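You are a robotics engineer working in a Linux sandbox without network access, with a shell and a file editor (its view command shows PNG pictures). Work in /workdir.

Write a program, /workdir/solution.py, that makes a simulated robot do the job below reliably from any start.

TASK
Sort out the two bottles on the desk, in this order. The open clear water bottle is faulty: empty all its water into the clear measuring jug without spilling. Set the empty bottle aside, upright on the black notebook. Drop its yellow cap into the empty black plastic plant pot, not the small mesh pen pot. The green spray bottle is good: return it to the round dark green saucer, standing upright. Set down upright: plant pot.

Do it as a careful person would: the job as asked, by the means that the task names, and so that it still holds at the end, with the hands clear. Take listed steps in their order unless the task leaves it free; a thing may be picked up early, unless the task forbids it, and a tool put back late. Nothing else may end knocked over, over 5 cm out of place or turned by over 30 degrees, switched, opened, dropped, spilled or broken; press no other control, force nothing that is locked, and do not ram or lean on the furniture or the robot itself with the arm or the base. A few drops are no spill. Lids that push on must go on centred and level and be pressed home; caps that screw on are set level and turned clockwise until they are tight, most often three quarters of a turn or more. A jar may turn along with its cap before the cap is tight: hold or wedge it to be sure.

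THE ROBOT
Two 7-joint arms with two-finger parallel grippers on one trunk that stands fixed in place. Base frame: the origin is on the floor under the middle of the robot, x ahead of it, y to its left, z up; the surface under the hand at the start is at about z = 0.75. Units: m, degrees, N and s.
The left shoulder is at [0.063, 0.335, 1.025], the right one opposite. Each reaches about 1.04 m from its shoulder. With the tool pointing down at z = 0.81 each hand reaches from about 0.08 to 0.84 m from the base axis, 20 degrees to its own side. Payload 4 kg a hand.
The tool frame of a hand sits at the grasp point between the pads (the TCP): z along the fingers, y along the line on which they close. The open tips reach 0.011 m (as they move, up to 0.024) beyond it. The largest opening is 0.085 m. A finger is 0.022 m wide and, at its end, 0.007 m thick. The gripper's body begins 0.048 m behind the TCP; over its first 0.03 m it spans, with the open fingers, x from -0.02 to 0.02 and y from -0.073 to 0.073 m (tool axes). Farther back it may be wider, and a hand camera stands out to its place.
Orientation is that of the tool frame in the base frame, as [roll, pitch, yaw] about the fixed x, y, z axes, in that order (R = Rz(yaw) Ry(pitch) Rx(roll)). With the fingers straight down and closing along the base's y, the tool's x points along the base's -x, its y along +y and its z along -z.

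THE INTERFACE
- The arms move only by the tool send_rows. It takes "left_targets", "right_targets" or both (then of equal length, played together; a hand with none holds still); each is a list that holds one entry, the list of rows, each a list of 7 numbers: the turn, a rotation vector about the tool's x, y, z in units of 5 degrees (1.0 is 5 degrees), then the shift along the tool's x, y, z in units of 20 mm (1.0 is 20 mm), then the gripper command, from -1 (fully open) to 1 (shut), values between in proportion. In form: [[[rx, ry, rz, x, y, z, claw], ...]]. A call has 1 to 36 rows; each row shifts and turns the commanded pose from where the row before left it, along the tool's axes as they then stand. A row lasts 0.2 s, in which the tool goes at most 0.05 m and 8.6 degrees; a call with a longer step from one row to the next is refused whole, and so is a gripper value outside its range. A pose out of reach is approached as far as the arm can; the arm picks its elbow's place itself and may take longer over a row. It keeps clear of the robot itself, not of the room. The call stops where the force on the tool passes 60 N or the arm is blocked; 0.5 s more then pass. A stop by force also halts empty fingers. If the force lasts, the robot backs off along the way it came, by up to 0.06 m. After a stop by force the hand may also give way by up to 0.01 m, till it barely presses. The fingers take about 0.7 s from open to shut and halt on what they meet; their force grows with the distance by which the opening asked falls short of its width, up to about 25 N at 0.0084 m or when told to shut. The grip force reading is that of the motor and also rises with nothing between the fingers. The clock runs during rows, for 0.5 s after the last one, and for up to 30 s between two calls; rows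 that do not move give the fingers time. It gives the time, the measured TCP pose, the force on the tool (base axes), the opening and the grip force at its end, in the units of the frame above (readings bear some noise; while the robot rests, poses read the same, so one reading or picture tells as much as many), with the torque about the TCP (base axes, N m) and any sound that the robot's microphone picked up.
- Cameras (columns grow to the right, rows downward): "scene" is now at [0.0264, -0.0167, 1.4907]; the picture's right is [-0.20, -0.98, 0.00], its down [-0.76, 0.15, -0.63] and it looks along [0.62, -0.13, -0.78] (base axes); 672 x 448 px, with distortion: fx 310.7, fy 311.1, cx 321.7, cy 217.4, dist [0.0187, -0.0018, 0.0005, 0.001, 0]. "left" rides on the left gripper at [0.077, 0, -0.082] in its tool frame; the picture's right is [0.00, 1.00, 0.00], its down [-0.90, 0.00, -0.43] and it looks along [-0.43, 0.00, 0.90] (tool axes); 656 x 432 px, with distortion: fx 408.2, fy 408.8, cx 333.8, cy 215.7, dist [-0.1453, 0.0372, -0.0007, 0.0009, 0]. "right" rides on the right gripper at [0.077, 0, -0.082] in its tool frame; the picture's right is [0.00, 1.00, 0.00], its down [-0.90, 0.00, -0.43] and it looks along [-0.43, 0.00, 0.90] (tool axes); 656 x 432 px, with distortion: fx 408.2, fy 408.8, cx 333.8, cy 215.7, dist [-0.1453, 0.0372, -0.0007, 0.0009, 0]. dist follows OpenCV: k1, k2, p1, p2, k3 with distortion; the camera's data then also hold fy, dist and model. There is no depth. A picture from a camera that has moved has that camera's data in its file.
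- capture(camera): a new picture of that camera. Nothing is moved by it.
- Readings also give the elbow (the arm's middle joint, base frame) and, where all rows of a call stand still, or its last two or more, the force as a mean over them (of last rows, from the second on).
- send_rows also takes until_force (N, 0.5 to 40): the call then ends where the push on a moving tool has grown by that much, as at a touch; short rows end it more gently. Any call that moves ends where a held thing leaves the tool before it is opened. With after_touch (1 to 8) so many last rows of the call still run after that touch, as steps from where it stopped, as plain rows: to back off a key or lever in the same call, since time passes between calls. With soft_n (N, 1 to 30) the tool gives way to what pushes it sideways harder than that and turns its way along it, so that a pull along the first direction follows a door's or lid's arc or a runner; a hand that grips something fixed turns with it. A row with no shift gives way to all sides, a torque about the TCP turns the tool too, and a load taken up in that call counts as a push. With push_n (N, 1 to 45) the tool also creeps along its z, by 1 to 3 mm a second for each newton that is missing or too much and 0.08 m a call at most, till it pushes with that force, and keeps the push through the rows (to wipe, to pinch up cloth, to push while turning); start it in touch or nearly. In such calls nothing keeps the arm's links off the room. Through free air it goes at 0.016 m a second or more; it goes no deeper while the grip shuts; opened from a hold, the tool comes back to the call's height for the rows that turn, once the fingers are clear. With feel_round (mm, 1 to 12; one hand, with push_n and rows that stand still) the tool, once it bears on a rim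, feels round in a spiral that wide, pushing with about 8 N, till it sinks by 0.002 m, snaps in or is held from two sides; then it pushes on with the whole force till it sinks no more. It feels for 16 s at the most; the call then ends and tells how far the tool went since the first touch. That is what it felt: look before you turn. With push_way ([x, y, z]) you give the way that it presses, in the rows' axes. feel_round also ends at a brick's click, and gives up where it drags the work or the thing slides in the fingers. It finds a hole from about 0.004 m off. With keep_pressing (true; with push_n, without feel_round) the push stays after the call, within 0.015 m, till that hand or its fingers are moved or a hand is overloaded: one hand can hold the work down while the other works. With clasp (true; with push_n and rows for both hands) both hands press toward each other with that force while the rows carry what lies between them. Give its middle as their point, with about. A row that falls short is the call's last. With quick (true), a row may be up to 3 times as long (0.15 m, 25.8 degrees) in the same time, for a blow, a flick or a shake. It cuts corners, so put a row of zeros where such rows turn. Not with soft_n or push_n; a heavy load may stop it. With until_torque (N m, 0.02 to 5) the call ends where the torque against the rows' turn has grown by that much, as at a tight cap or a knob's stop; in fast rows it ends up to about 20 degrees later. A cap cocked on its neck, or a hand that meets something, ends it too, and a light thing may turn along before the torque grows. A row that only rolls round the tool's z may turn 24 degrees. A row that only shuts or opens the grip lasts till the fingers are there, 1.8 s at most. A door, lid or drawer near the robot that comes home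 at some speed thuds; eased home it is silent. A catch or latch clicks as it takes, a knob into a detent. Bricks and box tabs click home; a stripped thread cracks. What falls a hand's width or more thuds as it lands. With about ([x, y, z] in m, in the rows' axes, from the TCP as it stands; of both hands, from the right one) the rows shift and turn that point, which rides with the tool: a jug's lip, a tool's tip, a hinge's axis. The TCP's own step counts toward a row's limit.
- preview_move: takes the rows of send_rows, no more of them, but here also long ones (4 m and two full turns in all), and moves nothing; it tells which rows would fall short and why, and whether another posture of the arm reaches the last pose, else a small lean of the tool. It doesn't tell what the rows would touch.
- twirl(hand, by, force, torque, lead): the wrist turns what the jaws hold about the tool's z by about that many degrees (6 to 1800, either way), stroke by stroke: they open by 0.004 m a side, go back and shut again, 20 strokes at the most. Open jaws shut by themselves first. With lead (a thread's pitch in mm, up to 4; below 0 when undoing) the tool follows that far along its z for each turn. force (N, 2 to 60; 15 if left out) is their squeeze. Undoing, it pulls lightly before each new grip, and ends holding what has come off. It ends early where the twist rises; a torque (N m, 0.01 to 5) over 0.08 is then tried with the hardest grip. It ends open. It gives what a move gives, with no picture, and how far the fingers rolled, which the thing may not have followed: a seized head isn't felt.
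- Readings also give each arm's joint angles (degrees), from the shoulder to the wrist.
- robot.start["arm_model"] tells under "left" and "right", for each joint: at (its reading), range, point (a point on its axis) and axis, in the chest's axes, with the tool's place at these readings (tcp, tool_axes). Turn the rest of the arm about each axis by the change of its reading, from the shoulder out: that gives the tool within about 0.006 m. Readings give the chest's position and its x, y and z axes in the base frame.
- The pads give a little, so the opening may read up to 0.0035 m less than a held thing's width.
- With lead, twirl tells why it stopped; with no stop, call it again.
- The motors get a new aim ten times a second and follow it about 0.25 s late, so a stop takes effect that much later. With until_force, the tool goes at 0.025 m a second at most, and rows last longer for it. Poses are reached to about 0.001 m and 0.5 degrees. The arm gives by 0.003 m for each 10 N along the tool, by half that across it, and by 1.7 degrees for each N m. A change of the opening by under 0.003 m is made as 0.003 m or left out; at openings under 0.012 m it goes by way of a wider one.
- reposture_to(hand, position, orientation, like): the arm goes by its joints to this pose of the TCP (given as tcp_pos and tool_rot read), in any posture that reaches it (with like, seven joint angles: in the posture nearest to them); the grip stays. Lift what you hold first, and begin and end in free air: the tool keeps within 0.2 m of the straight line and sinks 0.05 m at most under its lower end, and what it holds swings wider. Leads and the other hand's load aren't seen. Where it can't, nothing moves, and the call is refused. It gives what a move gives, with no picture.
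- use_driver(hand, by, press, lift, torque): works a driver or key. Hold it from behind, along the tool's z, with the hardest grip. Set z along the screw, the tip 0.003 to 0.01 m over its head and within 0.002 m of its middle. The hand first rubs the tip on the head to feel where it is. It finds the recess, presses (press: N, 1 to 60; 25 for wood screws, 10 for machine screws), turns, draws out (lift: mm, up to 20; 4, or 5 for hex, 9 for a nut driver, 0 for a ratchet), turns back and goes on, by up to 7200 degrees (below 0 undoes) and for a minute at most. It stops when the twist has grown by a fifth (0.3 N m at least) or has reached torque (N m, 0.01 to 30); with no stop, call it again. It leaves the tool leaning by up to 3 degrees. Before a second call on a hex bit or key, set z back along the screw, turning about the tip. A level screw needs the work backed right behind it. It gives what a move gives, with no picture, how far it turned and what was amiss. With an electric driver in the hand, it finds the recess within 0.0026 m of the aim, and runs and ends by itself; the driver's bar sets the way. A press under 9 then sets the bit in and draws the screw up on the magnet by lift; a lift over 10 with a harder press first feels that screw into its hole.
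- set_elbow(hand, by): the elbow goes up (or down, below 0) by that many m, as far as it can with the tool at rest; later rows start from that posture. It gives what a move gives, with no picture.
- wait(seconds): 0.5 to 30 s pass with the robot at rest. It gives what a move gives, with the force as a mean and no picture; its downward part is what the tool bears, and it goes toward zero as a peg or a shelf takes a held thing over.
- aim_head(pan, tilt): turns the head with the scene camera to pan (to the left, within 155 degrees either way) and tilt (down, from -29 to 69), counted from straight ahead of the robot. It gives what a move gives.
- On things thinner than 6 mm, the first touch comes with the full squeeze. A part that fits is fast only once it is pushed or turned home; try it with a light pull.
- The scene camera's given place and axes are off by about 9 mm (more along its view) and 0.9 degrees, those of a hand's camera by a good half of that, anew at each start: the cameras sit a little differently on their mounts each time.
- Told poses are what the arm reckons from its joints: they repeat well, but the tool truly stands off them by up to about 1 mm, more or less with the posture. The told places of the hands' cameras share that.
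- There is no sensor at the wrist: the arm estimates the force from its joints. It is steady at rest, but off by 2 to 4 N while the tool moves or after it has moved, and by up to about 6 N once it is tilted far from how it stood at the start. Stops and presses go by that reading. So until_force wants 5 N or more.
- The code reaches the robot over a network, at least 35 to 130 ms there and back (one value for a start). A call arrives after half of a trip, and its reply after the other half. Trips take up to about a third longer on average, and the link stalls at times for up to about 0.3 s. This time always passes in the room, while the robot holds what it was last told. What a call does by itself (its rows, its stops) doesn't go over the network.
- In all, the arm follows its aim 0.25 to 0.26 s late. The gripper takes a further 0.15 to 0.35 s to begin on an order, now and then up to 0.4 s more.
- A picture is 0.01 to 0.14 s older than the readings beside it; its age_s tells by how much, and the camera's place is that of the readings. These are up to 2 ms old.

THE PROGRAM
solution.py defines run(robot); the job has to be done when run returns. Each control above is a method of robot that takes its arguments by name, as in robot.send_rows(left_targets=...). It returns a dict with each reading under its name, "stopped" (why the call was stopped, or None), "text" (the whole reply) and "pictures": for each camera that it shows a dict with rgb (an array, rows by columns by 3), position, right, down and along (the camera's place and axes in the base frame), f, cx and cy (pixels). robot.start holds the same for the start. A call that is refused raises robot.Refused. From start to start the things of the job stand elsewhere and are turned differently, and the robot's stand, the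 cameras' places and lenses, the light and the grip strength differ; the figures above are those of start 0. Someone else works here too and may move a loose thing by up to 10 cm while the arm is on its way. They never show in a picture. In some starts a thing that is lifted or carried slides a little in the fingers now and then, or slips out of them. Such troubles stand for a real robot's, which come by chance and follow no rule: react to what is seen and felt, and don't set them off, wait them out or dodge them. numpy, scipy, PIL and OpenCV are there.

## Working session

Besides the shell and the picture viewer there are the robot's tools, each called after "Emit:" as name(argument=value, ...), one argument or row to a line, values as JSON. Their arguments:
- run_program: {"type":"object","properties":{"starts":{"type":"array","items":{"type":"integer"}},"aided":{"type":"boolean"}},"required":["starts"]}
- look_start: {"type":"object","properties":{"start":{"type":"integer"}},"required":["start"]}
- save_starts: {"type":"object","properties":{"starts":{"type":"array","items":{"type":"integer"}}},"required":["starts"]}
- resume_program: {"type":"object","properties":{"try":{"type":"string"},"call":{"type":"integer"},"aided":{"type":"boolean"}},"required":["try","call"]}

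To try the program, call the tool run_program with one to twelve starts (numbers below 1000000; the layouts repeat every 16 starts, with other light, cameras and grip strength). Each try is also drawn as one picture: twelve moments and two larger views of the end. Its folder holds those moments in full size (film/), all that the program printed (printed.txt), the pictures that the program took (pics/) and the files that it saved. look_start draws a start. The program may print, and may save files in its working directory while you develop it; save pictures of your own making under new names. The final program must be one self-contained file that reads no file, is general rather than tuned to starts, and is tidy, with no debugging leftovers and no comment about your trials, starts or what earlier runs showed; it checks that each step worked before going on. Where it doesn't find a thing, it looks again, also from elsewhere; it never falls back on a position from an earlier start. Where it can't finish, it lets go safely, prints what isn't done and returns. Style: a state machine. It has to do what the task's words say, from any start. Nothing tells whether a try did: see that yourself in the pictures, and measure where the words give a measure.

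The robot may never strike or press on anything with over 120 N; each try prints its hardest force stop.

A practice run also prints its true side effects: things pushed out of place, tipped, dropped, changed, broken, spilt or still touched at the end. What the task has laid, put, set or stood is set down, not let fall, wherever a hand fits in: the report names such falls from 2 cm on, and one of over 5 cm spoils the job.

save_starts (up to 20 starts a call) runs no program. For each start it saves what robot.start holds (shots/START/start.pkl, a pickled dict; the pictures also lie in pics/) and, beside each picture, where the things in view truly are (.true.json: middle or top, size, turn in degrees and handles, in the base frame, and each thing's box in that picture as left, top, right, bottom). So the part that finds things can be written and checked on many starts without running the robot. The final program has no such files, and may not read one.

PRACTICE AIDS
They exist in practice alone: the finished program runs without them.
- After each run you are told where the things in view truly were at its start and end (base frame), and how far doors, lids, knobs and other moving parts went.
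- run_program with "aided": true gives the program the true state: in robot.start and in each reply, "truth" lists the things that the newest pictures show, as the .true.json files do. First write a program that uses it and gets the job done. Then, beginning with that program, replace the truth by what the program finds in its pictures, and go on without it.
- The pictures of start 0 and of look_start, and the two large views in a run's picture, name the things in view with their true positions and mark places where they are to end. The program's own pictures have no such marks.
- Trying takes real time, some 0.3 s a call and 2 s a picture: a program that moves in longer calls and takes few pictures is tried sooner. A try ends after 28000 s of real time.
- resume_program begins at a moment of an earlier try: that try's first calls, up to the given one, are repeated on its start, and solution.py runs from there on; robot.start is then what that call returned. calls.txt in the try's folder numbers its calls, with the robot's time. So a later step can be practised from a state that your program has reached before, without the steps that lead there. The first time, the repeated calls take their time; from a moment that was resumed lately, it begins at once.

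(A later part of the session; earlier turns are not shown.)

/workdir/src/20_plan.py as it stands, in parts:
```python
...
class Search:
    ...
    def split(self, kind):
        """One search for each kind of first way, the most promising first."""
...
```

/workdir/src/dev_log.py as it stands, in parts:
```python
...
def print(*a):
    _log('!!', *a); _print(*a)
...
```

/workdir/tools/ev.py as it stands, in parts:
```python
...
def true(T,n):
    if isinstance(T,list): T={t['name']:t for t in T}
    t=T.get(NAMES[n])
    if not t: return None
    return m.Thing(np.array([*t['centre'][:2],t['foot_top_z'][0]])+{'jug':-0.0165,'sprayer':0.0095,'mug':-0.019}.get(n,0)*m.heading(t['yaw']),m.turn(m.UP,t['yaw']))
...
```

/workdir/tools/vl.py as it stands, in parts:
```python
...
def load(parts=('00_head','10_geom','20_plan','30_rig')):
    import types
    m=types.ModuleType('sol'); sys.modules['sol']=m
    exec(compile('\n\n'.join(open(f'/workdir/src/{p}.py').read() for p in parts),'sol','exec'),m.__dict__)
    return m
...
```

View /workdir/runs/017_start68/film.png

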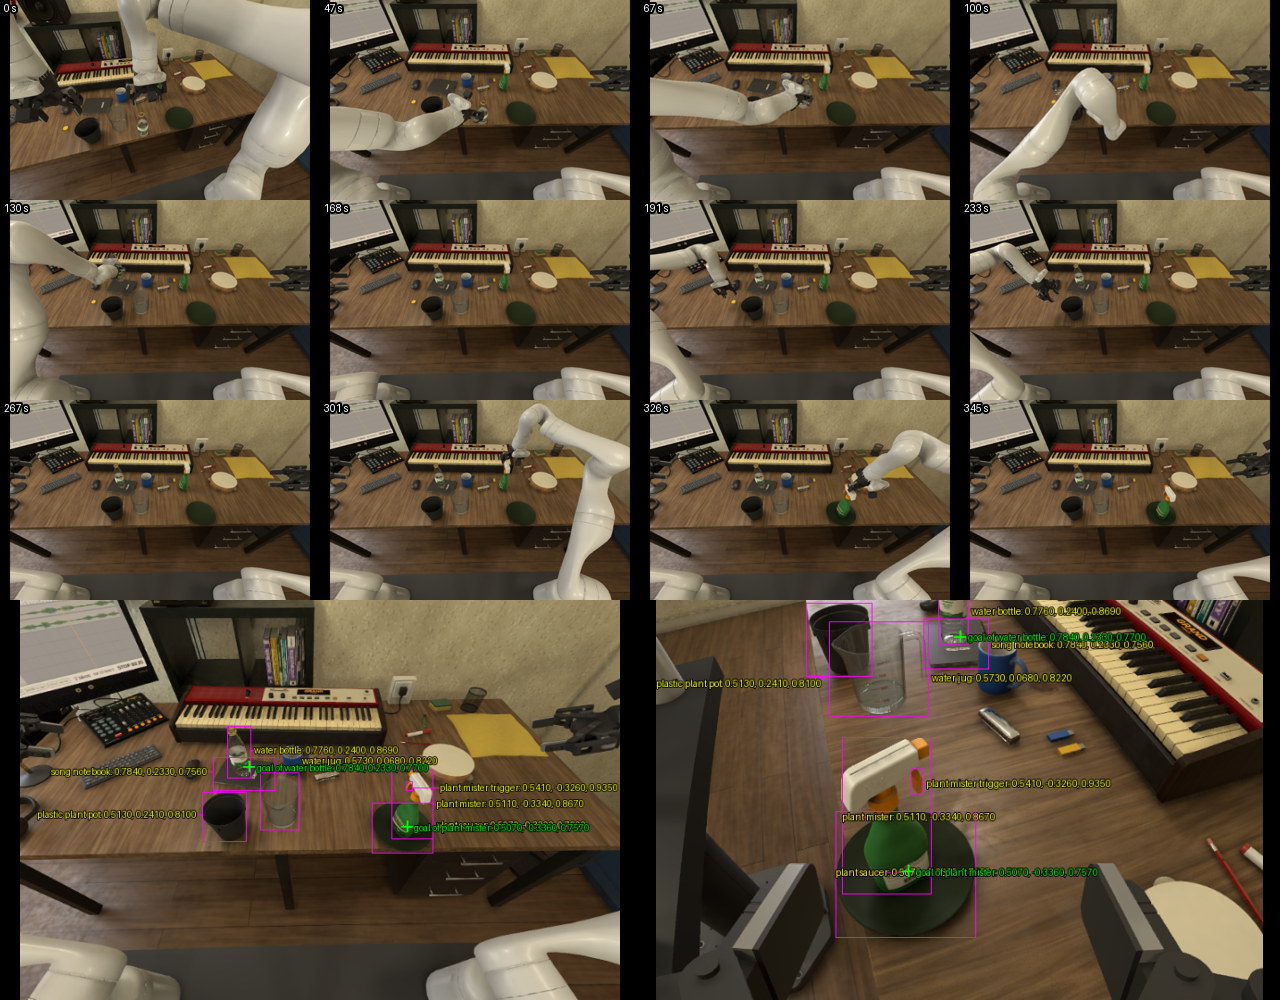

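Emit:
run_program(
  starts=[100,101,102,103,104,105,106,107,108,109,110,111],
  aided=false,
)

```text
start 100: the program ran to its end; ended at 258 s after 151 calls; force stops 0; side effects: none; picture: runs/018_start100/film.png
truly, at the start (base frame, m): water bottle middle [0.457, -0.07, 0.856], turned -90.0 degrees; water jug middle [0.573, 0.068, 0.822], turned -2.0 degrees; song notebook middle [0.784, 0.233, 0.756], turned 168.0 degrees; lid middle [0.62, 0.42, 0.756], turned -90.0 degrees; plastic plant pot middle [0.513, 0.241, 0.81], turned 20.0 degrees; plant mister middle [0.765, -0.254, 0.862], turned -176.0 degrees; plant saucer middle [0.507, -0.336, 0.76], turned -4.0 degrees
truly, at the end (base frame, m): water bottle middle [0.78, 0.242, 0.869], turned -90.0 degrees; water jug middle [0.573, 0.068, 0.822], turned -2.0 degrees; song notebook middle [0.784, 0.233, 0.756], turned 168.0 degrees; plastic plant pot middle [0.513, 0.241, 0.81], turned 20.0 degrees; plant mister middle [0.519, -0.334, 0.867], turned -180.0 degrees; plant saucer middle [0.507, -0.336, 0.76], turned -4.0 degrees; plant mister trigger middle [0.55, -0.334, 0.935], turned to -0.0 degrees (shut 0.0, open 20.0)
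truly, parts that move: plant mister trigger turns from 0 (shut) to 20 (open) degrees: -0 at the start, -0 to -0 on the way, -0 at the end; g three piano key turns from 0 (shut) to 2 (open) degrees: -0 at the start, -0 to -0 on the way, -0 at the end; a three piano key turns from 0 (shut) to 2 (open) degrees: -0 at the start, -0 to -0 on the way, -0 at the end; f three piano key turns from 0 (shut) to 2 (open) degrees: -0 at the start, -0 to -0 on the way, -0 at the end; b three piano key turns from 0 (shut) to 2 (open) degrees: -0 at the start, -0 to -0 on the way, -0 at the end; e three piano key turns from 0 (shut) to 2 (open) degrees: -0 at the start, -0 to -0 on the way, -0 at the end; d three piano key turns from 0 (shut) to 2 (open) degrees: -0 at the start, -0 to -0 on the way, -0 at the end; c four piano key turns from 0 (shut) to 2 (open) degrees: -0 at the start, -0 to -0 on the way, -0 at the end

start 101: the program ran to its end; ended at 280 s after 161 calls; force stops 0; side effects: none; picture: runs/018_start101/film.png
truly, at the start (base frame, m): water bottle middle [0.569, -0.227, 0.856], turned 141.0 degrees; water jug middle [0.493, 0.09, 0.822], turned -60.0 degrees; song notebook middle [0.714, 0.303, 0.756], turned -5.0 degrees; lid middle [0.57, 0.47, 0.756], turned -90.0 degrees; plastic plant pot middle [0.469, 0.356, 0.81], turned 108.0 degrees; plant mister middle [0.664, -0.346, 0.862], turned 35.0 degrees; plant saucer middle [0.499, -0.57, 0.76], turned 110.0 degrees
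truly, at the end (base frame, m): water bottle middle [0.718, 0.312, 0.869], turned 105.0 degrees; water jug middle [0.493, 0.09, 0.822], turned -60.0 degrees; song notebook middle [0.714, 0.303, 0.756], turned -5.0 degrees; lid middle [0.437, 0.37, 0.771], turned -106.0 degrees; plastic plant pot middle [0.469, 0.356, 0.81], turned 108.0 degrees; plant mister middle [0.491, -0.57, 0.867], turned 30.0 degrees; plant saucer middle [0.499, -0.57, 0.76], turned 110.0 degrees; plant mister trigger middle [0.464, -0.585, 0.935], turned to -0.0 degrees (shut 0.0, open 20.0); computer mouse middle [0.75, 0.5, 0.769], turned -82.0 degrees
truly, parts that move: plant mister trigger turns from 0 (shut) to 20 (open) degrees: -0 at the start, -0 to -0 on the way, -0 at the end; g three piano key turns from 0 (shut) to 2 (open) degrees: -0 at the start, -0 to -0 on the way, -0 at the end; a three piano key turns from 0 (shut) to 2 (open) degrees: -0 at the start, -0 to -0 on the way, -0 at the end; f three piano key turns from 0 (shut) to 2 (open) degrees: -0 at the start, -0 to -0 on the way, -0 at the end; b three piano key turns from 0 (shut) to 2 (open) degrees: -0 at the start, -0 to -0 on the way, -0 at the end; e three piano key turns from 0 (shut) to 2 (open) degrees: -0 at the start, -0 to -0 on the way, -0 at the end; c four piano key turns from 0 (shut) to 2 (open) degrees: -0 at the start, -0 to -0 on the way, -0 at the end; f five piano key turns from 0 (shut) to 2 (open) degrees: -0 at the start, -0 to -0 on the way, -0 at the end
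drop_cap: the cap is not seen in the pot

start 102: the program ran to its end; ended at 271 s after 155 calls; force stops 0; side effects: none; picture: runs/018_start102/film.png
truly, at the start (base frame, m): water bottle middle [0.598, -0.265, 0.856], turned 83.0 degrees; water jug middle [0.555, 0.136, 0.822], turned 109.0 degrees; song notebook middle [0.86, 0.28, 0.756], turned -10.0 degrees; plastic plant pot middle [0.54, 0.393, 0.81], turned -111.0 degrees; plant mister middle [0.753, -0.295, 0.862], turned 0.0 degrees; plant saucer middle [0.622, -0.476, 0.76], turned 106.0 degrees; plant mister trigger middle [0.722, -0.295, 0.93], turned to -0.0 degrees (shut 0.0, open 20.0)
truly, at the end (base frame, m): water bottle middle [0.864, 0.288, 0.869], turned 148.0 degrees; water jug middle [0.555, 0.136, 0.822], turned 110.0 degrees; song notebook middle [0.86, 0.28, 0.756], turned -10.0 degrees; lid middle [0.54, 0.394, 0.76], turned -132.0 degrees; plastic plant pot middle [0.54, 0.393, 0.81], turned -111.0 degrees; plant mister middle [0.614, -0.469, 0.867], turned -30.0 degrees; plant saucer middle [0.622, -0.476, 0.76], turned 106.0 degrees; plant mister trigger middle [0.588, -0.454, 0.935], turned to -0.0 degrees (shut 0.0, open 20.0)
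truly, parts that move: plant mister trigger turns from 0 (shut) to 20 (open) degrees: -0 at the start, -0 to -0 on the way, -0 at the end; g three piano key turns from 0 (shut) to 2 (open) degrees: -0 at the start, -0 to -0 on the way, -0 at the end; a three piano key turns from 0 (shut) to 2 (open) degrees: -0 at the start, -0 to -0 on the way, -0 at the end; f three piano key turns from 0 (shut) to 2 (open) degrees: -0 at the start, -0 to -0 on the way, -0 at the end; b three piano key turns from 0 (shut) to 2 (open) degrees: -0 at the start, -0 to -0 on the way, -0 at the end; e three piano key turns from 0 (shut) to 2 (open) degrees: -0 at the start, -0 to -0 on the way, -0 at the end; c four piano key turns from 0 (shut) to 2 (open) degrees: -0 at the start, -0 to -0 on the way, -0 at the end; d three piano key turns from 0 (shut) to 2 (open) degrees: -0 at the start, -0 to -0 on the way, -0 at the end

start 103: the program ran to its end; ended at 289 s after 163 calls; force stops 0; side effects: none; picture: runs/018_start103/film.png
truly, at the start (base frame, m): water bottle middle [0.45, -0.033, 0.856], turned 114.0 degrees; water jug middle [0.503, 0.143, 0.822], turned -127.0 degrees; song notebook middle [0.732, 0.291, 0.756], turned -95.0 degrees; lid middle [0.57, 0.42, 0.756], turned -90.0 degrees; plastic plant pot middle [0.445, 0.331, 0.81], turned 93.0 degrees; plant mister middle [0.792, -0.315, 0.862], turned -24.0 degrees; plant saucer middle [0.478, -0.375, 0.76], turned -136.0 degrees
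truly, at the end (base frame, m): water bottle middle [0.729, 0.29, 0.869], turned -146.0 degrees; water jug middle [0.503, 0.143, 0.822], turned -127.0 degrees; song notebook middle [0.732, 0.291, 0.756], turned -95.0 degrees; lid middle [0.444, 0.331, 0.76], turned -131.0 degrees; plastic plant pot middle [0.445, 0.331, 0.81], turned 93.0 degrees; plant mister middle [0.47, -0.365, 0.867], turned -60.0 degrees; plant saucer middle [0.478, -0.375, 0.76], turned -136.0 degrees; plant mister trigger middle [0.455, -0.338, 0.935], turned to -0.0 degrees (shut 0.0, open 20.0); tambourine middle [0.755, -0.59, 0.774], turned -90.0 degrees
truly, parts that move: plant mister trigger turns from 0 (shut) to 20 (open) degrees: -0 at the start, -0 to -0 on the way, -0 at the end; g four piano key turns from 0 (shut) to 2 (open) degrees: -0 at the start, -0 to -0 on the way, -0 at the end; f four piano key turns from 0 (shut) to 2 (open) degrees: -0 at the start, -0 to -0 on the way, -0 at the end; a four piano key turns from 0 (shut) to 2 (open) degrees: -0 at the start, -0 to -0 on the way, -0 at the end; e four piano key turns from 0 (shut) to 2 (open) degrees: -0 at the start, -0 to -0 on the way, -0 at the end; b four piano key turns from 0 (shut) to 2 (open) degrees: -0 at the start, -0 to -0 on the way, -0 at the end; d four piano key turns from 0 (shut) to 2 (open) degrees: -0 at the start, -0 to -0 on the way, -0 at the end; c five piano key turns from 0 (shut) to 2 (open) degrees: -0 at the start, -0 to -0 on the way, -0 at the end

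start 104: the program ran to its end; ended at 261 s after 156 calls; force stops 0; side effects: none; picture: runs/018_start104/film.png
truly, at the start (base frame, m): water bottle middle [0.557, -0.32, 0.856], turned 31.0 degrees; water jug middle [0.527, 0.016, 0.822], turned 174.0 degrees; song notebook middle [0.779, 0.199, 0.756], turned -90.0 degrees; lid middle [0.62, 0.42, 0.756], turned -90.0 degrees; plastic plant pot middle [0.566, 0.257, 0.81], turned 82.0 degrees; plant mister middle [0.866, -0.347, 0.862], turned 80.0 degrees; plant saucer middle [0.51, -0.603, 0.76], turned 101.0 degrees
truly, at the end (base frame, m): water bottle middle [0.776, 0.203, 0.869], turned 20.0 degrees; water jug middle [0.527, 0.016, 0.822], turned 174.0 degrees; song notebook middle [0.779, 0.199, 0.756], turned -90.0 degrees; plastic plant pot middle [0.566, 0.257, 0.81], turned 82.0 degrees; plant mister middle [0.504, -0.609, 0.867], turned 60.0 degrees; plant saucer middle [0.51, -0.603, 0.76], turned 101.0 degrees; plant mister trigger middle [0.489, -0.635, 0.935], turned to -0.0 degrees (shut 0.0, open 20.0)
truly, parts that move: plant mister trigger turns from 0 (shut) to 20 (open) degrees: -0 at the start, -0 to -0 on the way, -0 at the end; b three piano key turns from 0 (shut) to 2 (open) degrees: -0 at the start, -0 to -0 on the way, -0 at the end; a three piano key turns from 0 (shut) to 2 (open) degrees: -0 at the start, -0 to -0 on the way, -0 at the end; c four piano key turns from 0 (shut) to 2 (open) degrees: -0 at the start, -0 to -0 on the way, -0 at the end; g three piano key turns from 0 (shut) to 2 (open) degrees: -0 at the start, -0 to -0 on the way, -0 at the end; d four piano key turns from 0 (shut) to 2 (open) degrees: -0 at the start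, -0 to -0 on the way, -0 at the end; f three piano key turns from 0 (shut) to 2 (open) degrees: -0 at the start, -0 to -0 on the way, -0 at the end; e four piano key turns from 0 (shut) to 2 (open) degrees: -0 at the start, -0 to -0 on the way, -0 at the end

start 105: the program ran to its end; ended at 273 s after 158 calls; force stops 0; side effects: none; picture: runs/018_start105/film.png
truly, at the start (base frame, m): water bottle middle [0.525, -0.321, 0.856], turned 135.0 degrees; water jug middle [0.579, 0.047, 0.822], turned 38.0 degrees; song notebook middle [0.86, 0.23, 0.756], turned -10.0 degrees; lid middle [0.67, 0.42, 0.756], turned -90.0 degrees; plastic plant pot middle [0.598, 0.239, 0.81], turned -104.0 degrees; plant mister middle [0.858, -0.328, 0.862], turned -173.0 degrees; plant saucer middle [0.591, -0.53, 0.76], turned -15.0 degrees
truly, at the end (base frame, m): water bottle middle [0.862, 0.238, 0.869], turned 167.0 degrees; water jug middle [0.579, 0.047, 0.822], turned 38.0 degrees; song notebook middle [0.86, 0.23, 0.756], turned -10.0 degrees; plastic plant pot middle [0.598, 0.239, 0.81], turned -104.0 degrees; plant mister middle [0.604, -0.524, 0.867], turned -165.0 degrees; plant saucer middle [0.591, -0.53, 0.76], turned -15.0 degrees; plant mister trigger middle [0.634, -0.516, 0.935], turned to -0.0 degrees (shut 0.0, open 20.0)
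truly, parts that move: plant mister trigger turns from 0 (shut) to 20 (open) degrees: -0 at the start, -0 to -0 on the way, -0 at the end; g three piano key turns from 0 (shut) to 2 (open) degrees: -0 at the start, -0 to -0 on the way, -0 at the end; a three piano key turns from 0 (shut) to 2 (open) degrees: -0 at the start, -0 to -0 on the way, -0 at the end; f three piano key turns from 0 (shut) to 2 (open) degrees: -0 at the start, -0 to -0 on the way, -0 at the end; b three piano key turns from 0 (shut) to 2 (open) degrees: -0 at the start, -0 to -0 on the way, -0 at the end; e three piano key turns from 0 (shut) to 2 (open) degrees: -0 at the start, -0 to -0 on the way, -0 at the end; c four piano key turns from 0 (shut) to 2 (open) degrees: -0 at the start, -0 to -0 on the way, -0 at the end; d three piano key turns from 0 (shut) to 2 (open) degrees: -0 at the start, -0 to -0 on the way, -0 at the end

start 106: the program ran to its end; ended at 292 s after 164 calls; force stops 0; side effects: none; picture: runs/018_start106/film.png
truly, at the start (base frame, m): water bottle middle [0.468, -0.079, 0.856], turned -139.0 degrees; water jug middle [0.517, 0.173, 0.822], turned 23.0 degrees; song notebook middle [0.76, 0.23, 0.756], turned -10.0 degrees; lid middle [0.57, 0.42, 0.756], turned -90.0 degrees; plastic plant pot middle [0.457, 0.4, 0.81], turned -78.0 degrees; plant mister middle [0.764, -0.423, 0.862], turned 84.0 degrees; plant saucer middle [0.478, -0.378, 0.76], turned -104.0 degrees
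truly, at the end (base frame, m): water bottle middle [0.765, 0.237, 0.869], turned -60.0 degrees; water jug middle [0.517, 0.173, 0.822], turned 23.0 degrees; song notebook middle [0.76, 0.23, 0.756], turned -10.0 degrees; lid middle [0.471, 0.401, 0.76], turned -156.0 degrees; plastic plant pot middle [0.457, 0.4, 0.81], turned -78.0 degrees; plant mister middle [0.476, -0.382, 0.867], turned 75.0 degrees; plant saucer middle [0.478, -0.378, 0.76], turned -104.0 degrees; plant mister trigger middle [0.468, -0.412, 0.935], turned to -0.0 degrees (shut 0.0, open 20.0); tambourine middle [0.755, -0.591, 0.774], turned -90.0 degrees; computer mouse middle [0.75, 0.45, 0.769], turned -82.0 degrees
truly, parts that move: plant mister trigger turns from 0 (shut) to 20 (open) degrees: -0 at the start, -0 to -0 on the way, -0 at the end; a three piano key turns from 0 (shut) to 2 (open) degrees: -0 at the start, -0 to -0 on the way, -0 at the end; g three piano key turns from 0 (shut) to 2 (open) degrees: -0 at the start, -0 to -0 on the way, -0 at the end; b three piano key turns from 0 (shut) to 2 (open) degrees: -0 at the start, -0 to -0 on the way, -0 at the end; f three piano key turns from 0 (shut) to 2 (open) degrees: -0 at the start, -0 to -0 on the way, -0 at the end; c four piano key turns from 0 (shut) to 2 (open) degrees: -0 at the start, -0 to -0 on the way, -0 at the end; e three piano key turns from 0 (shut) to 2 (open) degrees: -0 at the start, -0 to -0 on the way, -0 at the end; d four piano key turns from 0 (shut) to 2 (open) degrees: -0 at the start, -0 to -0 on the way, -0 at the end

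start 107: the program ran to its end; ended at 324 s after 176 calls; force stops 0; side effects: none; picture: runs/018_start107/film.png
truly, at the start (base frame, m): water bottle middle [0.703, -0.205, 0.856], turned 168.0 degrees; water jug middle [0.591, 0.076, 0.822], turned -150.0 degrees; song notebook middle [0.839, 0.303, 0.756], turned 96.0 degrees; lid middle [0.67, 0.47, 0.756], turned -90.0 degrees; plastic plant pot middle [0.568, 0.328, 0.81], turned 28.0 degrees; plant mister middle [0.884, -0.345, 0.862], turned 135.0 degrees; plant saucer middle [0.57, -0.394, 0.76], turned 74.0 degrees
truly, at the end (base frame, m): water bottle middle [0.838, 0.315, 0.869], turned 155.0 degrees; water jug middle [0.591, 0.076, 0.822], turned -150.0 degrees; song notebook middle [0.839, 0.303, 0.756], turned 96.0 degrees; lid middle [0.593, 0.257, 0.76], turned -127.0 degrees; plastic plant pot middle [0.593, 0.26, 0.81], turned 30.0 degrees; plant mister middle [0.571, -0.4, 0.867], turned 120.0 degrees; plant saucer middle [0.57, -0.394, 0.76], turned 74.0 degrees; plant mister trigger middle [0.586, -0.427, 0.935], turned to -0.0 degrees (shut 0.0, open 20.0)
truly, parts that move: plant mister trigger turns from 0 (shut) to 20 (open) degrees: -0 at the start, -0 to -0 on the way, -0 at the end; f six piano key turns from 0 (shut) to 2 (open) degrees: -0 at the start, -0 to -0 on the way, -0 at the end; g six piano key turns from 0 (shut) to 2 (open) degrees: -0 at the start, -0 to -0 on the way, -0 at the end; a six piano key turns from 0 (shut) to 2 (open) degrees: -0 at the start, -0 to -0 on the way, -0 at the end; e six piano key turns from 0 (shut) to 2 (open) degrees: -0 at the start, -0 to -0 on the way, -0 at the end; b six piano key turns from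 0 (shut) to 2 (open) degrees: -0 at the start, -0 to -0 on the way, -0 at the end; f three piano key turns from 0 (shut) to 2 (open) degrees: -0 at the start, -0 to -0 on the way, -0 at the end; g three piano key turns from 0 (shut) to 2 (open) degrees: -0 at the start, -0 to -0 on the way, -0 at the end
take_cap: the pot has moved

start 108: the program ran to its end; ended at 270 s after 159 calls; force stops 0; side effects: none; picture: runs/018_start108/film.png
truly, at the start (base frame, m): water bottle middle [0.658, -0.256, 0.856], turned -135.0 degrees; water jug middle [0.603, 0.044, 0.822], turned -121.0 degrees; song notebook middle [0.823, 0.196, 0.756], turned 7.0 degrees; lid middle [0.62, 0.37, 0.756], turned -90.0 degrees; plastic plant pot middle [0.503, 0.273, 0.81], turned -6.0 degrees; plant mister middle [0.862, -0.476, 0.862], turned -157.0 degrees; plant saucer middle [0.538, -0.564, 0.76], turned 168.0 degrees
truly, at the end (base frame, m): water bottle middle [0.815, 0.206, 0.869], turned -105.0 degrees; water jug middle [0.603, 0.044, 0.822], turned -121.0 degrees; song notebook middle [0.823, 0.196, 0.756], turned 7.0 degrees; lid middle [0.5, 0.274, 0.76], turned -90.0 degrees; plastic plant pot middle [0.503, 0.273, 0.81], turned -6.0 degrees; plant mister middle [0.55, -0.556, 0.867], turned -150.0 degrees; plant saucer middle [0.538, -0.564, 0.76], turned 168.0 degrees; plant mister trigger middle [0.577, -0.541, 0.935], turned to -0.0 degrees (shut 0.0, open 20.0)
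truly, parts that move: plant mister trigger turns from 0 (shut) to 20 (open) degrees: -0 at the start, -0 to -0 on the way, -0 at the end; b five piano key turns from 0 (shut) to 2 (open) degrees: -0 at the start, -0 to -0 on the way, -0 at the end; c six piano key turns from 0 (shut) to 2 (open) degrees: -0 at the start, -0 to -0 on the way, -0 at the end; d six piano key turns from 0 (shut) to 2 (open) degrees: -0 at the start, -0 to -0 on the way, -0 at the end; a five piano key turns from 0 (shut) to 2 (open) degrees: -0 at the start, -0 to -0 on the way, -0 at the end; e six piano key turns from 0 (shut) to 2 (open) degrees: -0 at the start, -0 to -0 on the way, -0 at the end; f six piano key turns from 0 (shut) to 2 (open) degrees: -0 at the start, -0 to -0 on the way, -0 at the end; g six piano key turns from 0 (shut) to 2 (open) degrees: -0 at the start, -0 to -0 on the way, -0 at the end

start 109: the program ran to its end; ended at 316 s after 157 calls; force stops 0; side effects: none; picture: runs/018_start109/film.png
truly, at the start (base frame, m): water bottle middle [0.426, -0.038, 0.856], turned -119.0 degrees; water jug middle [0.536, 0.122, 0.822], turned -62.0 degrees; song notebook middle [0.734, 0.329, 0.756], turned -5.0 degrees; lid middle [0.57, 0.47, 0.756], turned -90.0 degrees; plastic plant pot middle [0.442, 0.421, 0.81], turned 171.0 degrees; plant mister middle [0.724, -0.336, 0.862], turned -22.0 degrees; plant saucer middle [0.525, -0.237, 0.76], turned -110.0 degrees
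truly, at the end (base frame, m): water bottle middle [0.731, 0.337, 0.869], turned -90.0 degrees; water jug middle [0.536, 0.122, 0.822], turned -62.0 degrees; song notebook middle [0.734, 0.329, 0.756], turned -5.0 degrees; lid middle [0.448, 0.426, 0.76], turned -136.0 degrees; plastic plant pot middle [0.442, 0.421, 0.81], turned 171.0 degrees; plant mister middle [0.514, -0.233, 0.867], turned -15.0 degrees; plant saucer middle [0.525, -0.237, 0.76], turned -110.0 degrees; plant mister trigger middle [0.484, -0.225, 0.935], turned to -0.0 degrees (shut 0.0, open 20.0); tambourine middle [0.755, -0.541, 0.774], turned -90.0 degrees; computer mouse middle [0.75, 0.5, 0.769], turned -82.0 degrees
truly, parts that move: plant mister trigger turns from 0 (shut) to 20 (open) degrees: -0 at the start, -0 to -0 on the way, -0 at the end; b four piano key turns from 0 (shut) to 2 (open) degrees: -0 at the start, -0 to -0 on the way, -0 at the end; c five piano key turns from 0 (shut) to 2 (open) degrees: -0 at the start, -0 to -0 on the way, -0 at the end; a four piano key turns from 0 (shut) to 2 (open) degrees: -0 at the start, -0 to -0 on the way, -0 at the end; d five piano key turns from 0 (shut) to 2 (open) degrees: -0 at the start, -0 to -0 on the way, -0 at the end; g four piano key turns from 0 (shut) to 2 (open) degrees: -0 at the start, -0 to -0 on the way, -0 at the end; e five piano key turns from 0 (shut) to 2 (open) degrees: -0 at the start, -0 to -0 on the way, -0 at the end; f three piano key turns from 0 (shut) to 2 (open) degrees: -0 at the start, -0 to -0 on the way, -0 at the end

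start 110: the program ran to its end; ended at 266 s after 156 calls; force stops 0; side effects: none; picture: runs/018_start110/film.png
truly, at the start (base frame, m): water bottle middle [0.471, -0.332, 0.856], turned 76.0 degrees; water jug middle [0.507, -0.019, 0.822], turned 146.0 degrees; song notebook middle [0.74, 0.205, 0.756], turned 10.0 degrees; lid middle [0.57, 0.37, 0.756], turned -90.0 degrees; plastic plant pot middle [0.444, 0.309, 0.81], turned -93.0 degrees; plant mister middle [0.814, -0.325, 0.862], turned 135.0 degrees; plant saucer middle [0.482, -0.568, 0.76], turned -12.0 degrees
truly, at the end (base frame, m): water bottle middle [0.742, 0.217, 0.869], turned 60.0 degrees; water jug middle [0.507, -0.019, 0.822], turned 146.0 degrees; song notebook middle [0.74, 0.205, 0.756], turned 10.0 degrees; lid middle [0.443, 0.308, 0.76], turned -111.0 degrees; plastic plant pot middle [0.444, 0.309, 0.81], turned -93.0 degrees; plant mister middle [0.483, -0.572, 0.867], turned 89.0 degrees; plant saucer middle [0.482, -0.568, 0.76], turned -12.0 degrees; plant mister trigger middle [0.482, -0.602, 0.935], turned to -0.0 degrees (shut 0.0, open 20.0)
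truly, parts that move: plant mister trigger turns from 0 (shut) to 20 (open) degrees: -0 at the start, -0 to -0 on the way, -0 at the end; f three piano key turns from 0 (shut) to 2 (open) degrees: -0 at the start, -0 to -0 on the way, -0 at the end; g three piano key turns from 0 (shut) to 2 (open) degrees: -0 at the start, -0 to -0 on the way, -0 at the end; e three piano key turns from 0 (shut) to 2 (open) degrees: -0 at the start, -0 to -0 on the way, -0 at the end; a three piano key turns from 0 (shut) to 2 (open) degrees: -0 at the start, -0 to -0 on the way, -0 at the end; d three piano key turns from 0 (shut) to 2 (open) degrees: -0 at the start, -0 to -0 on the way, -0 at the end; b three piano key turns from 0 (shut) to 2 (open) degrees: -0 at the start, -0 to -0 on the way, -0 at the end; c three piano key turns from 0 (shut) to 2 (open) degrees: -0 at the start, -0 to -0 on the way, -0 at the end

start 111: the program ran to its end; ended at 274 s after 156 calls; force stops 0; side effects: none; picture: runs/018_start111/film.png
truly, at the start (base frame, m): water bottle middle [0.607, -0.075, 0.856], turned -146.0 degrees; water jug middle [0.611, 0.093, 0.822], turned 104.0 degrees; song notebook middle [0.81, 0.23, 0.756], turned -10.0 degrees; lid middle [0.62, 0.42, 0.756], turned -90.0 degrees; plastic plant pot middle [0.517, 0.279, 0.81], turned -172.0 degrees; plant mister middle [0.823, -0.38, 0.862], turned -165.0 degrees; plant saucer middle [0.572, -0.298, 0.76], turned 88.0 degrees
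truly, at the end (base frame, m): water bottle middle [0.814, 0.238, 0.869], turned -175.0 degrees; water jug middle [0.611, 0.093, 0.822], turned 104.0 degrees; song notebook middle [0.81, 0.23, 0.756], turned -10.0 degrees; lid middle [0.518, 0.277, 0.76], turned -106.0 degrees; plastic plant pot middle [0.517, 0.279, 0.81], turned -171.0 degrees; plant mister middle [0.577, -0.287, 0.867], turned -135.0 degrees; plant saucer middle [0.572, -0.298, 0.76], turned 88.0 degrees; plant mister trigger middle [0.599, -0.265, 0.935], turned to -0.0 degrees (shut 0.0, open 20.0)
truly, parts that move: b three piano key turns from 0 (shut) to 2 (open) degrees: -0 at the start, -0 to -0 on the way, -0 at the end; c four piano key turns from 0 (shut) to 2 (open) degrees: -0 at the start, -0 to -0 on the way, -0 at the end; a three piano key turns from 0 (shut) to 2 (open) degrees: -0 at the start, -0 to -0 on the way, -0 at the end; d four piano key turns from 0 (shut) to 2 (open) degrees: -0 at the start, -0 to -0 on the way, -0 at the end; g three piano key turns from 0 (shut) to 2 (open) degrees: -0 at the start, -0 to -0 on the way, -0 at the end; e four piano key turns from 0 (shut) to 2 (open) degrees: -0 at the start, -0 to -0 on the way, -0 at the end; f four piano key turns from 0 (shut) to 2 (open) degrees: -0 at the start, -0 to -0 on the way, -0 at the end; f three piano key turns from 0 (shut) to 2 (open) degrees: -0 at the start, -0 to -0 on the way, -0 at the end
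```

```bash
cd /workdir && ls runs/018_start100 runs/018_start100/pics runs/018_start100/film | head -150 | tr '\n' ' '; echo; head -5 runs/018_start100/calls.txt; grep -n "capture\|wait" runs/018_start100/calls.txt | cut -c1-80 | tr '\n' ';'; cat runs/018_start100/pics/$(ls runs/018_start100/pics | grep json | sed -n 10p)
```

```text
runs/018_start100: calls.txt film film.png pics printed.txt solution.py  runs/018_start100/film: 00_0s.png 01_36s.png 02_55s.png 03_71s.png 04_97s.png 05_113s.png 06_139s.png 07_159s.png 08_181s.png 09_207s.png 10_229s.png 11_258s.png  runs/018_start100/pics: 000_left.json 000_left.png 000_right.json 000_right.png 000_scene.json 000_scene.png 006_scene.json 006_scene.png 007_left.json 007_left.png 008_right.json 008_right.png 012_left.json 012_left.png 014_scene.json 014_scene.png 015_left.json 015_left.png 016_right.json 016_right.png 018_scene.json 018_scene.png 019_left.json 019_left.png 020_right.json 020_right.png 022_scene.json 022_scene.png 023_left.json 023_left.png 024_right.json 024_right.png 025_left.json 025_left.png 034_right.json 034_right.png 036_left.json 036_left.png 037_scene.json 037_scene.png 041_right.json 041_right.png 043_scene.json 043_scene.png 053_right.json 053_right.png 058_scene.json 058_scene.png 059_left.json 059_left.png 060_right.json 060_right.png 062_scene.json 062_scene.png 063_left.json 063_left.png 064_right.json 064_right.png 066_scene.json 066_scene.png 067_left.json 067_left.png 068_right.json 068_right.png 071_right.json 071_right.png 075_left.json 075_left.png 076_scene.json 076_scene.png 085_scene.json 085_scene.png 086_left.json 086_left.png 087_right.json 087_right.png 091_left.json 091_left.png 094_scene.json 094_scene.png 095_left.json 095_left.png 096_right.json 096_right.png 098_scene.json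 098_scene.png 099_left.json 099_left.png 100_right.json 100_right.png 102_scene.json 102_scene.png 103_left.json 103_left.png 104_right.json 104_right.png 105_left.json 105_left.png 111_left.json 111_left.png 114_scene.json 114_scene.png 115_left.json 115_left.png 116_right.json 116_right.png 118_scene.json 118_scene.png 119_left.json 119_left.png 120_right.json 120_right.png 124_left.json 124_left.png 128_scene.json 128_scene.png 129_left.json 129_left.png 130_right.json 130_right.png 134_right.json 134_right.png 136_scene.json 136_scene.png 137_left.json 137_left.png 138_right.json 
1 2.7 s reposture_to
2 5.1 s reposture_to
3 8.1 s reposture_to
4 9.3 s aim_head
5 9.4 s capture
5:5 9.4 s capture;6:6 9.5 s capture;7:7 9.7 s capture;10:10 34.1 s capture;12:12 35.8 s capture;13:13 36.0 s capture;14:14 36.0 s capture;16:16 39.2 s capture;17:17 39.3 s capture;18:18 39.4 s capture;20:20 42.4 s capture;21:21 42.5 s capture;22:22 42.6 s capture;23:23 44.1 s capture;29:29 60.8 s capture;31:31 63.3 s capture;32:32 63.4 s capture;35:35 71.4 s capture;37:37 74.0 s capture;41:41 91.5 s wait;44:44 99.7 s capture;48:48 108.8 s capture;49:49 108.9 s capture;50:50 109.0 s capture;52:52 110.7 s capture;53:53 110.8 s capture;54:54 110.9 s capture;56:56 112.7 s capture;57:57 112.8 s capture;58:58 113.0 s capture;61:61 118.7 s capture;64:64 123.1 s capture;65:65 123.2 s capture;72:72 139.8 s capture;73:73 140.0 s capture;74:74 140.1 s capture;77:77 154.1 s capture;80:80 156.9 s capture;81:81 157.0 s capture;82:82 157.1 s capture;84:84 159.4 s capture;85:85 159.5 s capture;86:86 159.6 s capture;88:88 162.0 s capture;89:89 162.1 s capture;90:90 162.2 s capture;91:91 163.2 s capture;96:96 175.2 s capture;99:99 177.5 s capture;100:100 177.7 s capture;101:101 177.8 s capture;103:103 180.7 s capture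;104:104 180.8 s capture;105:105 180.9 s capture;109:109 188.3 s capture;112:112 193.1 s capture;113:113 193.2 s capture;114:114 193.3 s capture;117:117 210.2 s capture;119:119 212.1 s capture;120:120 212.1 s capture;121:121 212.2 s capture;123:123 214.6 s capture;124:124 214.8 s capture;125:125 214.9 s capture;126:126 216.1 s capture;132:132 228.6 s capture;133:133 228.7 s capture;134:134 228.8 s capture;137:137 234.0 s capture;140:140 238.9 s capture;141:141 239.0 s capture;149:149 257.9 s capture;150:150 258.0 s capture;151:151 258.1 s capture;{"position": [0.4641, -0.4817, 1.2921], "right": [0.8188, -0.5742, 0.0004], "down": [-0.5061, -0.7221, -0.4717], "along": [0.2711, 0.386, -0.8818], "f": 408.2, "cx": 333.8, "cy": 215.7, "fy": 408.8, "dist": [-0.1453, 0.0372, -0.0007, 0.0009, 0], "model": "radial", "age_s": 0.042}
```

```bash
cd /workdir && ls shots | head -40 | tr '\n' ' '; ls shots/0/pics; cat shots/0/pics/*scene.true.json | head -c 900
```

```text
0 1 10 11 12 13 14 15 2 3 4 5 6 7 8 9 000_left.json
000_left.png
000_left.true.json
000_right.json
000_right.png
000_right.true.json
000_scene.json
000_scene.png
000_scene.true.json
{"time_s": 0.0, "things": [{"name": "water bottle", "centre": [0.576, -0.103, 0.856], "size": [0.064, 0.064, 0.213], "yaw": 54.0, "tilt": 0, "foot_top_z": [0.75, 0.963], "box": [296, 180, 321, 241]}, {"name": "water jug", "centre": [0.526, 0.12, 0.822], "size": [0.173, 0.12, 0.145], "yaw": -134.0, "tilt": 0, "foot_top_z": [0.75, 0.895], "handles": [[0.47, 0.062, 0.83]], "box": [189, 209, 257, 276]}, {"name": "song notebook", "centre": [0.76, 0.28, 0.756], "size": [0.155, 0.21, 0.013], "yaw": -10.0, "tilt": 0, "foot_top_z": [0.75, 0.763], "box": [138, 187, 217, 228]}, {"name": "lid", "centre": [0.57, 0.47, 0.756], "size": [0.032, 0.032,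 0.013], "yaw": -90.0, "tilt": 0, "foot_top_z": [0.75, 0.763], "box": [92, 266, 107, 279]}, {"name": "plastic plant pot", "centre": [0.554, 0.331, 0.81], "size": [0.13, 0.13, 0.12], "yaw": 122.0, "tilt": 0, "foot_top_z": [0.75, 0.87], "box": [103, 222, 173,
```

```bash
cd /workdir && cat > tools/check.py <<'E'
"""check.py RUNPREFIX [start:name=x,y ...] -> view/check_N.jpg : jug before/after, bottle before/after, pot from above"""
import sys, glob, json, os, re
import numpy as np, cv2
def truth(n):
    out = {}
    for f in glob.glob(f'shots/{n%16}/pics/*.true.json'):
        for t in json.load(open(f))['things']: out[t['name']] = np.array(t['centre'])
    return out
def proj(c, p):
    A = np.array([c['right'], c['down'], c['along']]); l = A @ (p - c['position'])
    x, y = l[:2] / l[2]; s = x*x + y*y; k = c['dist']; w = 1 + k[0]*s + k[1]*s*s
    return np.array([x*w*c['f'] + c['cx'], y*w*c['fy'] + c['cy']]), l[2]
def crop(f, c, p, r, size=250):
    u, d = proj(c, p); h = c['f'] * r / d
    M = np.array([[size/2/h, 0, size/2 - u[0]*size/2/h], [0, size/2/h, size/2 - u[1]*size/2/h]])
    im = cv2.warpAffine(cv2.imread(f), M, (size, size), flags=cv2.INTER_CUBIC)
    im = (255 * (im / 255.) ** 0.8).astype(np.uint8)
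    cv2.putText(im, f.split('/')[1][4:] + ' ' + os.path.basename(f)[:-4], (3, 14), 0, 0.42, (0, 255, 255), 1)
    return im
over = {}
for a in sys.argv[2:]:
    s, r = a.split(':'); n, xy = r.split('='); over[int(s), n] = [float(v) for v in xy.split(',')]
rows = []
for run in sorted(glob.glob(f'runs/{sys.argv[1]}*')):
    n = int(run.split('start')[1]); T = truth(n)
    P = {k: T[v].copy() for k, v in dict(jug='water jug', pot='plastic plant pot', notebook='song notebook', bottle='water bottle').items()}
    for k in P:
        if (n, k) in over: P[k][:2] = over[n, k]
    pics = [(f[:-4] + 'png', json.load(open(f))) for f in sorted(glob.glob(run + '/pics/[0-9]*.json')) if 'true' not in f]
    def aimed(p, cams, tol, near=0.7):
        return [(f, c) for f, c in pics if f.split('_')[-1][:-4] in cams and 0.1 < proj(c, p)[1] < near and np.linalg.norm(proj(c, p)[0] - (c['cx'], c['cy'])) < tol]
    blank = np.zeros((250, 250, 3), np.uint8); row = []
    jug = aimed(P['jug'] + (0, 0, 0.073), ['right'], 45)
    row += [crop(*jug[0], P['jug'] - (0, 0, 0.01), 0.1), crop(*jug[min(2, len(jug) - 1)], P['jug'] - (0, 0, 0.01), 0.1)] if jug else [blank, blank]
    b = aimed(P['bottle'], ['left'], 60, 0.45)
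    row.append(crop(*b[0], P['bottle'] - (0, 0, 0.02), 0.11) if b else blank)
    b = aimed(P['notebook'] + (0, 0, 0.117), ['right'], 40)
    row.append(crop(*b[-1], P['notebook'] + (0, 0, 0.11), 0.11) if b else blank)
    top = [(f, c) for f, c in pics if 'left' in f and np.linalg.norm((c['position'] - P['pot'])[:2]) < 0.12 and c['position'][2] > 1.1 and c['along'][2] < -0.8]
    row.append(crop(*top[-1], P['pot'] - (0, 0, 0.03), 0.1) if top else blank)
    rows.append(np.hstack(row))
for i in range(0, len(rows), 4):
    cv2.imwrite(f'view/check_{i//4}.jpg', np.vstack(rows[i:i+4]), [1, 90])
print(len(rows))
E
python3 tools/check.py 018 107:pot=0.593,0.26
```

```text
12
```

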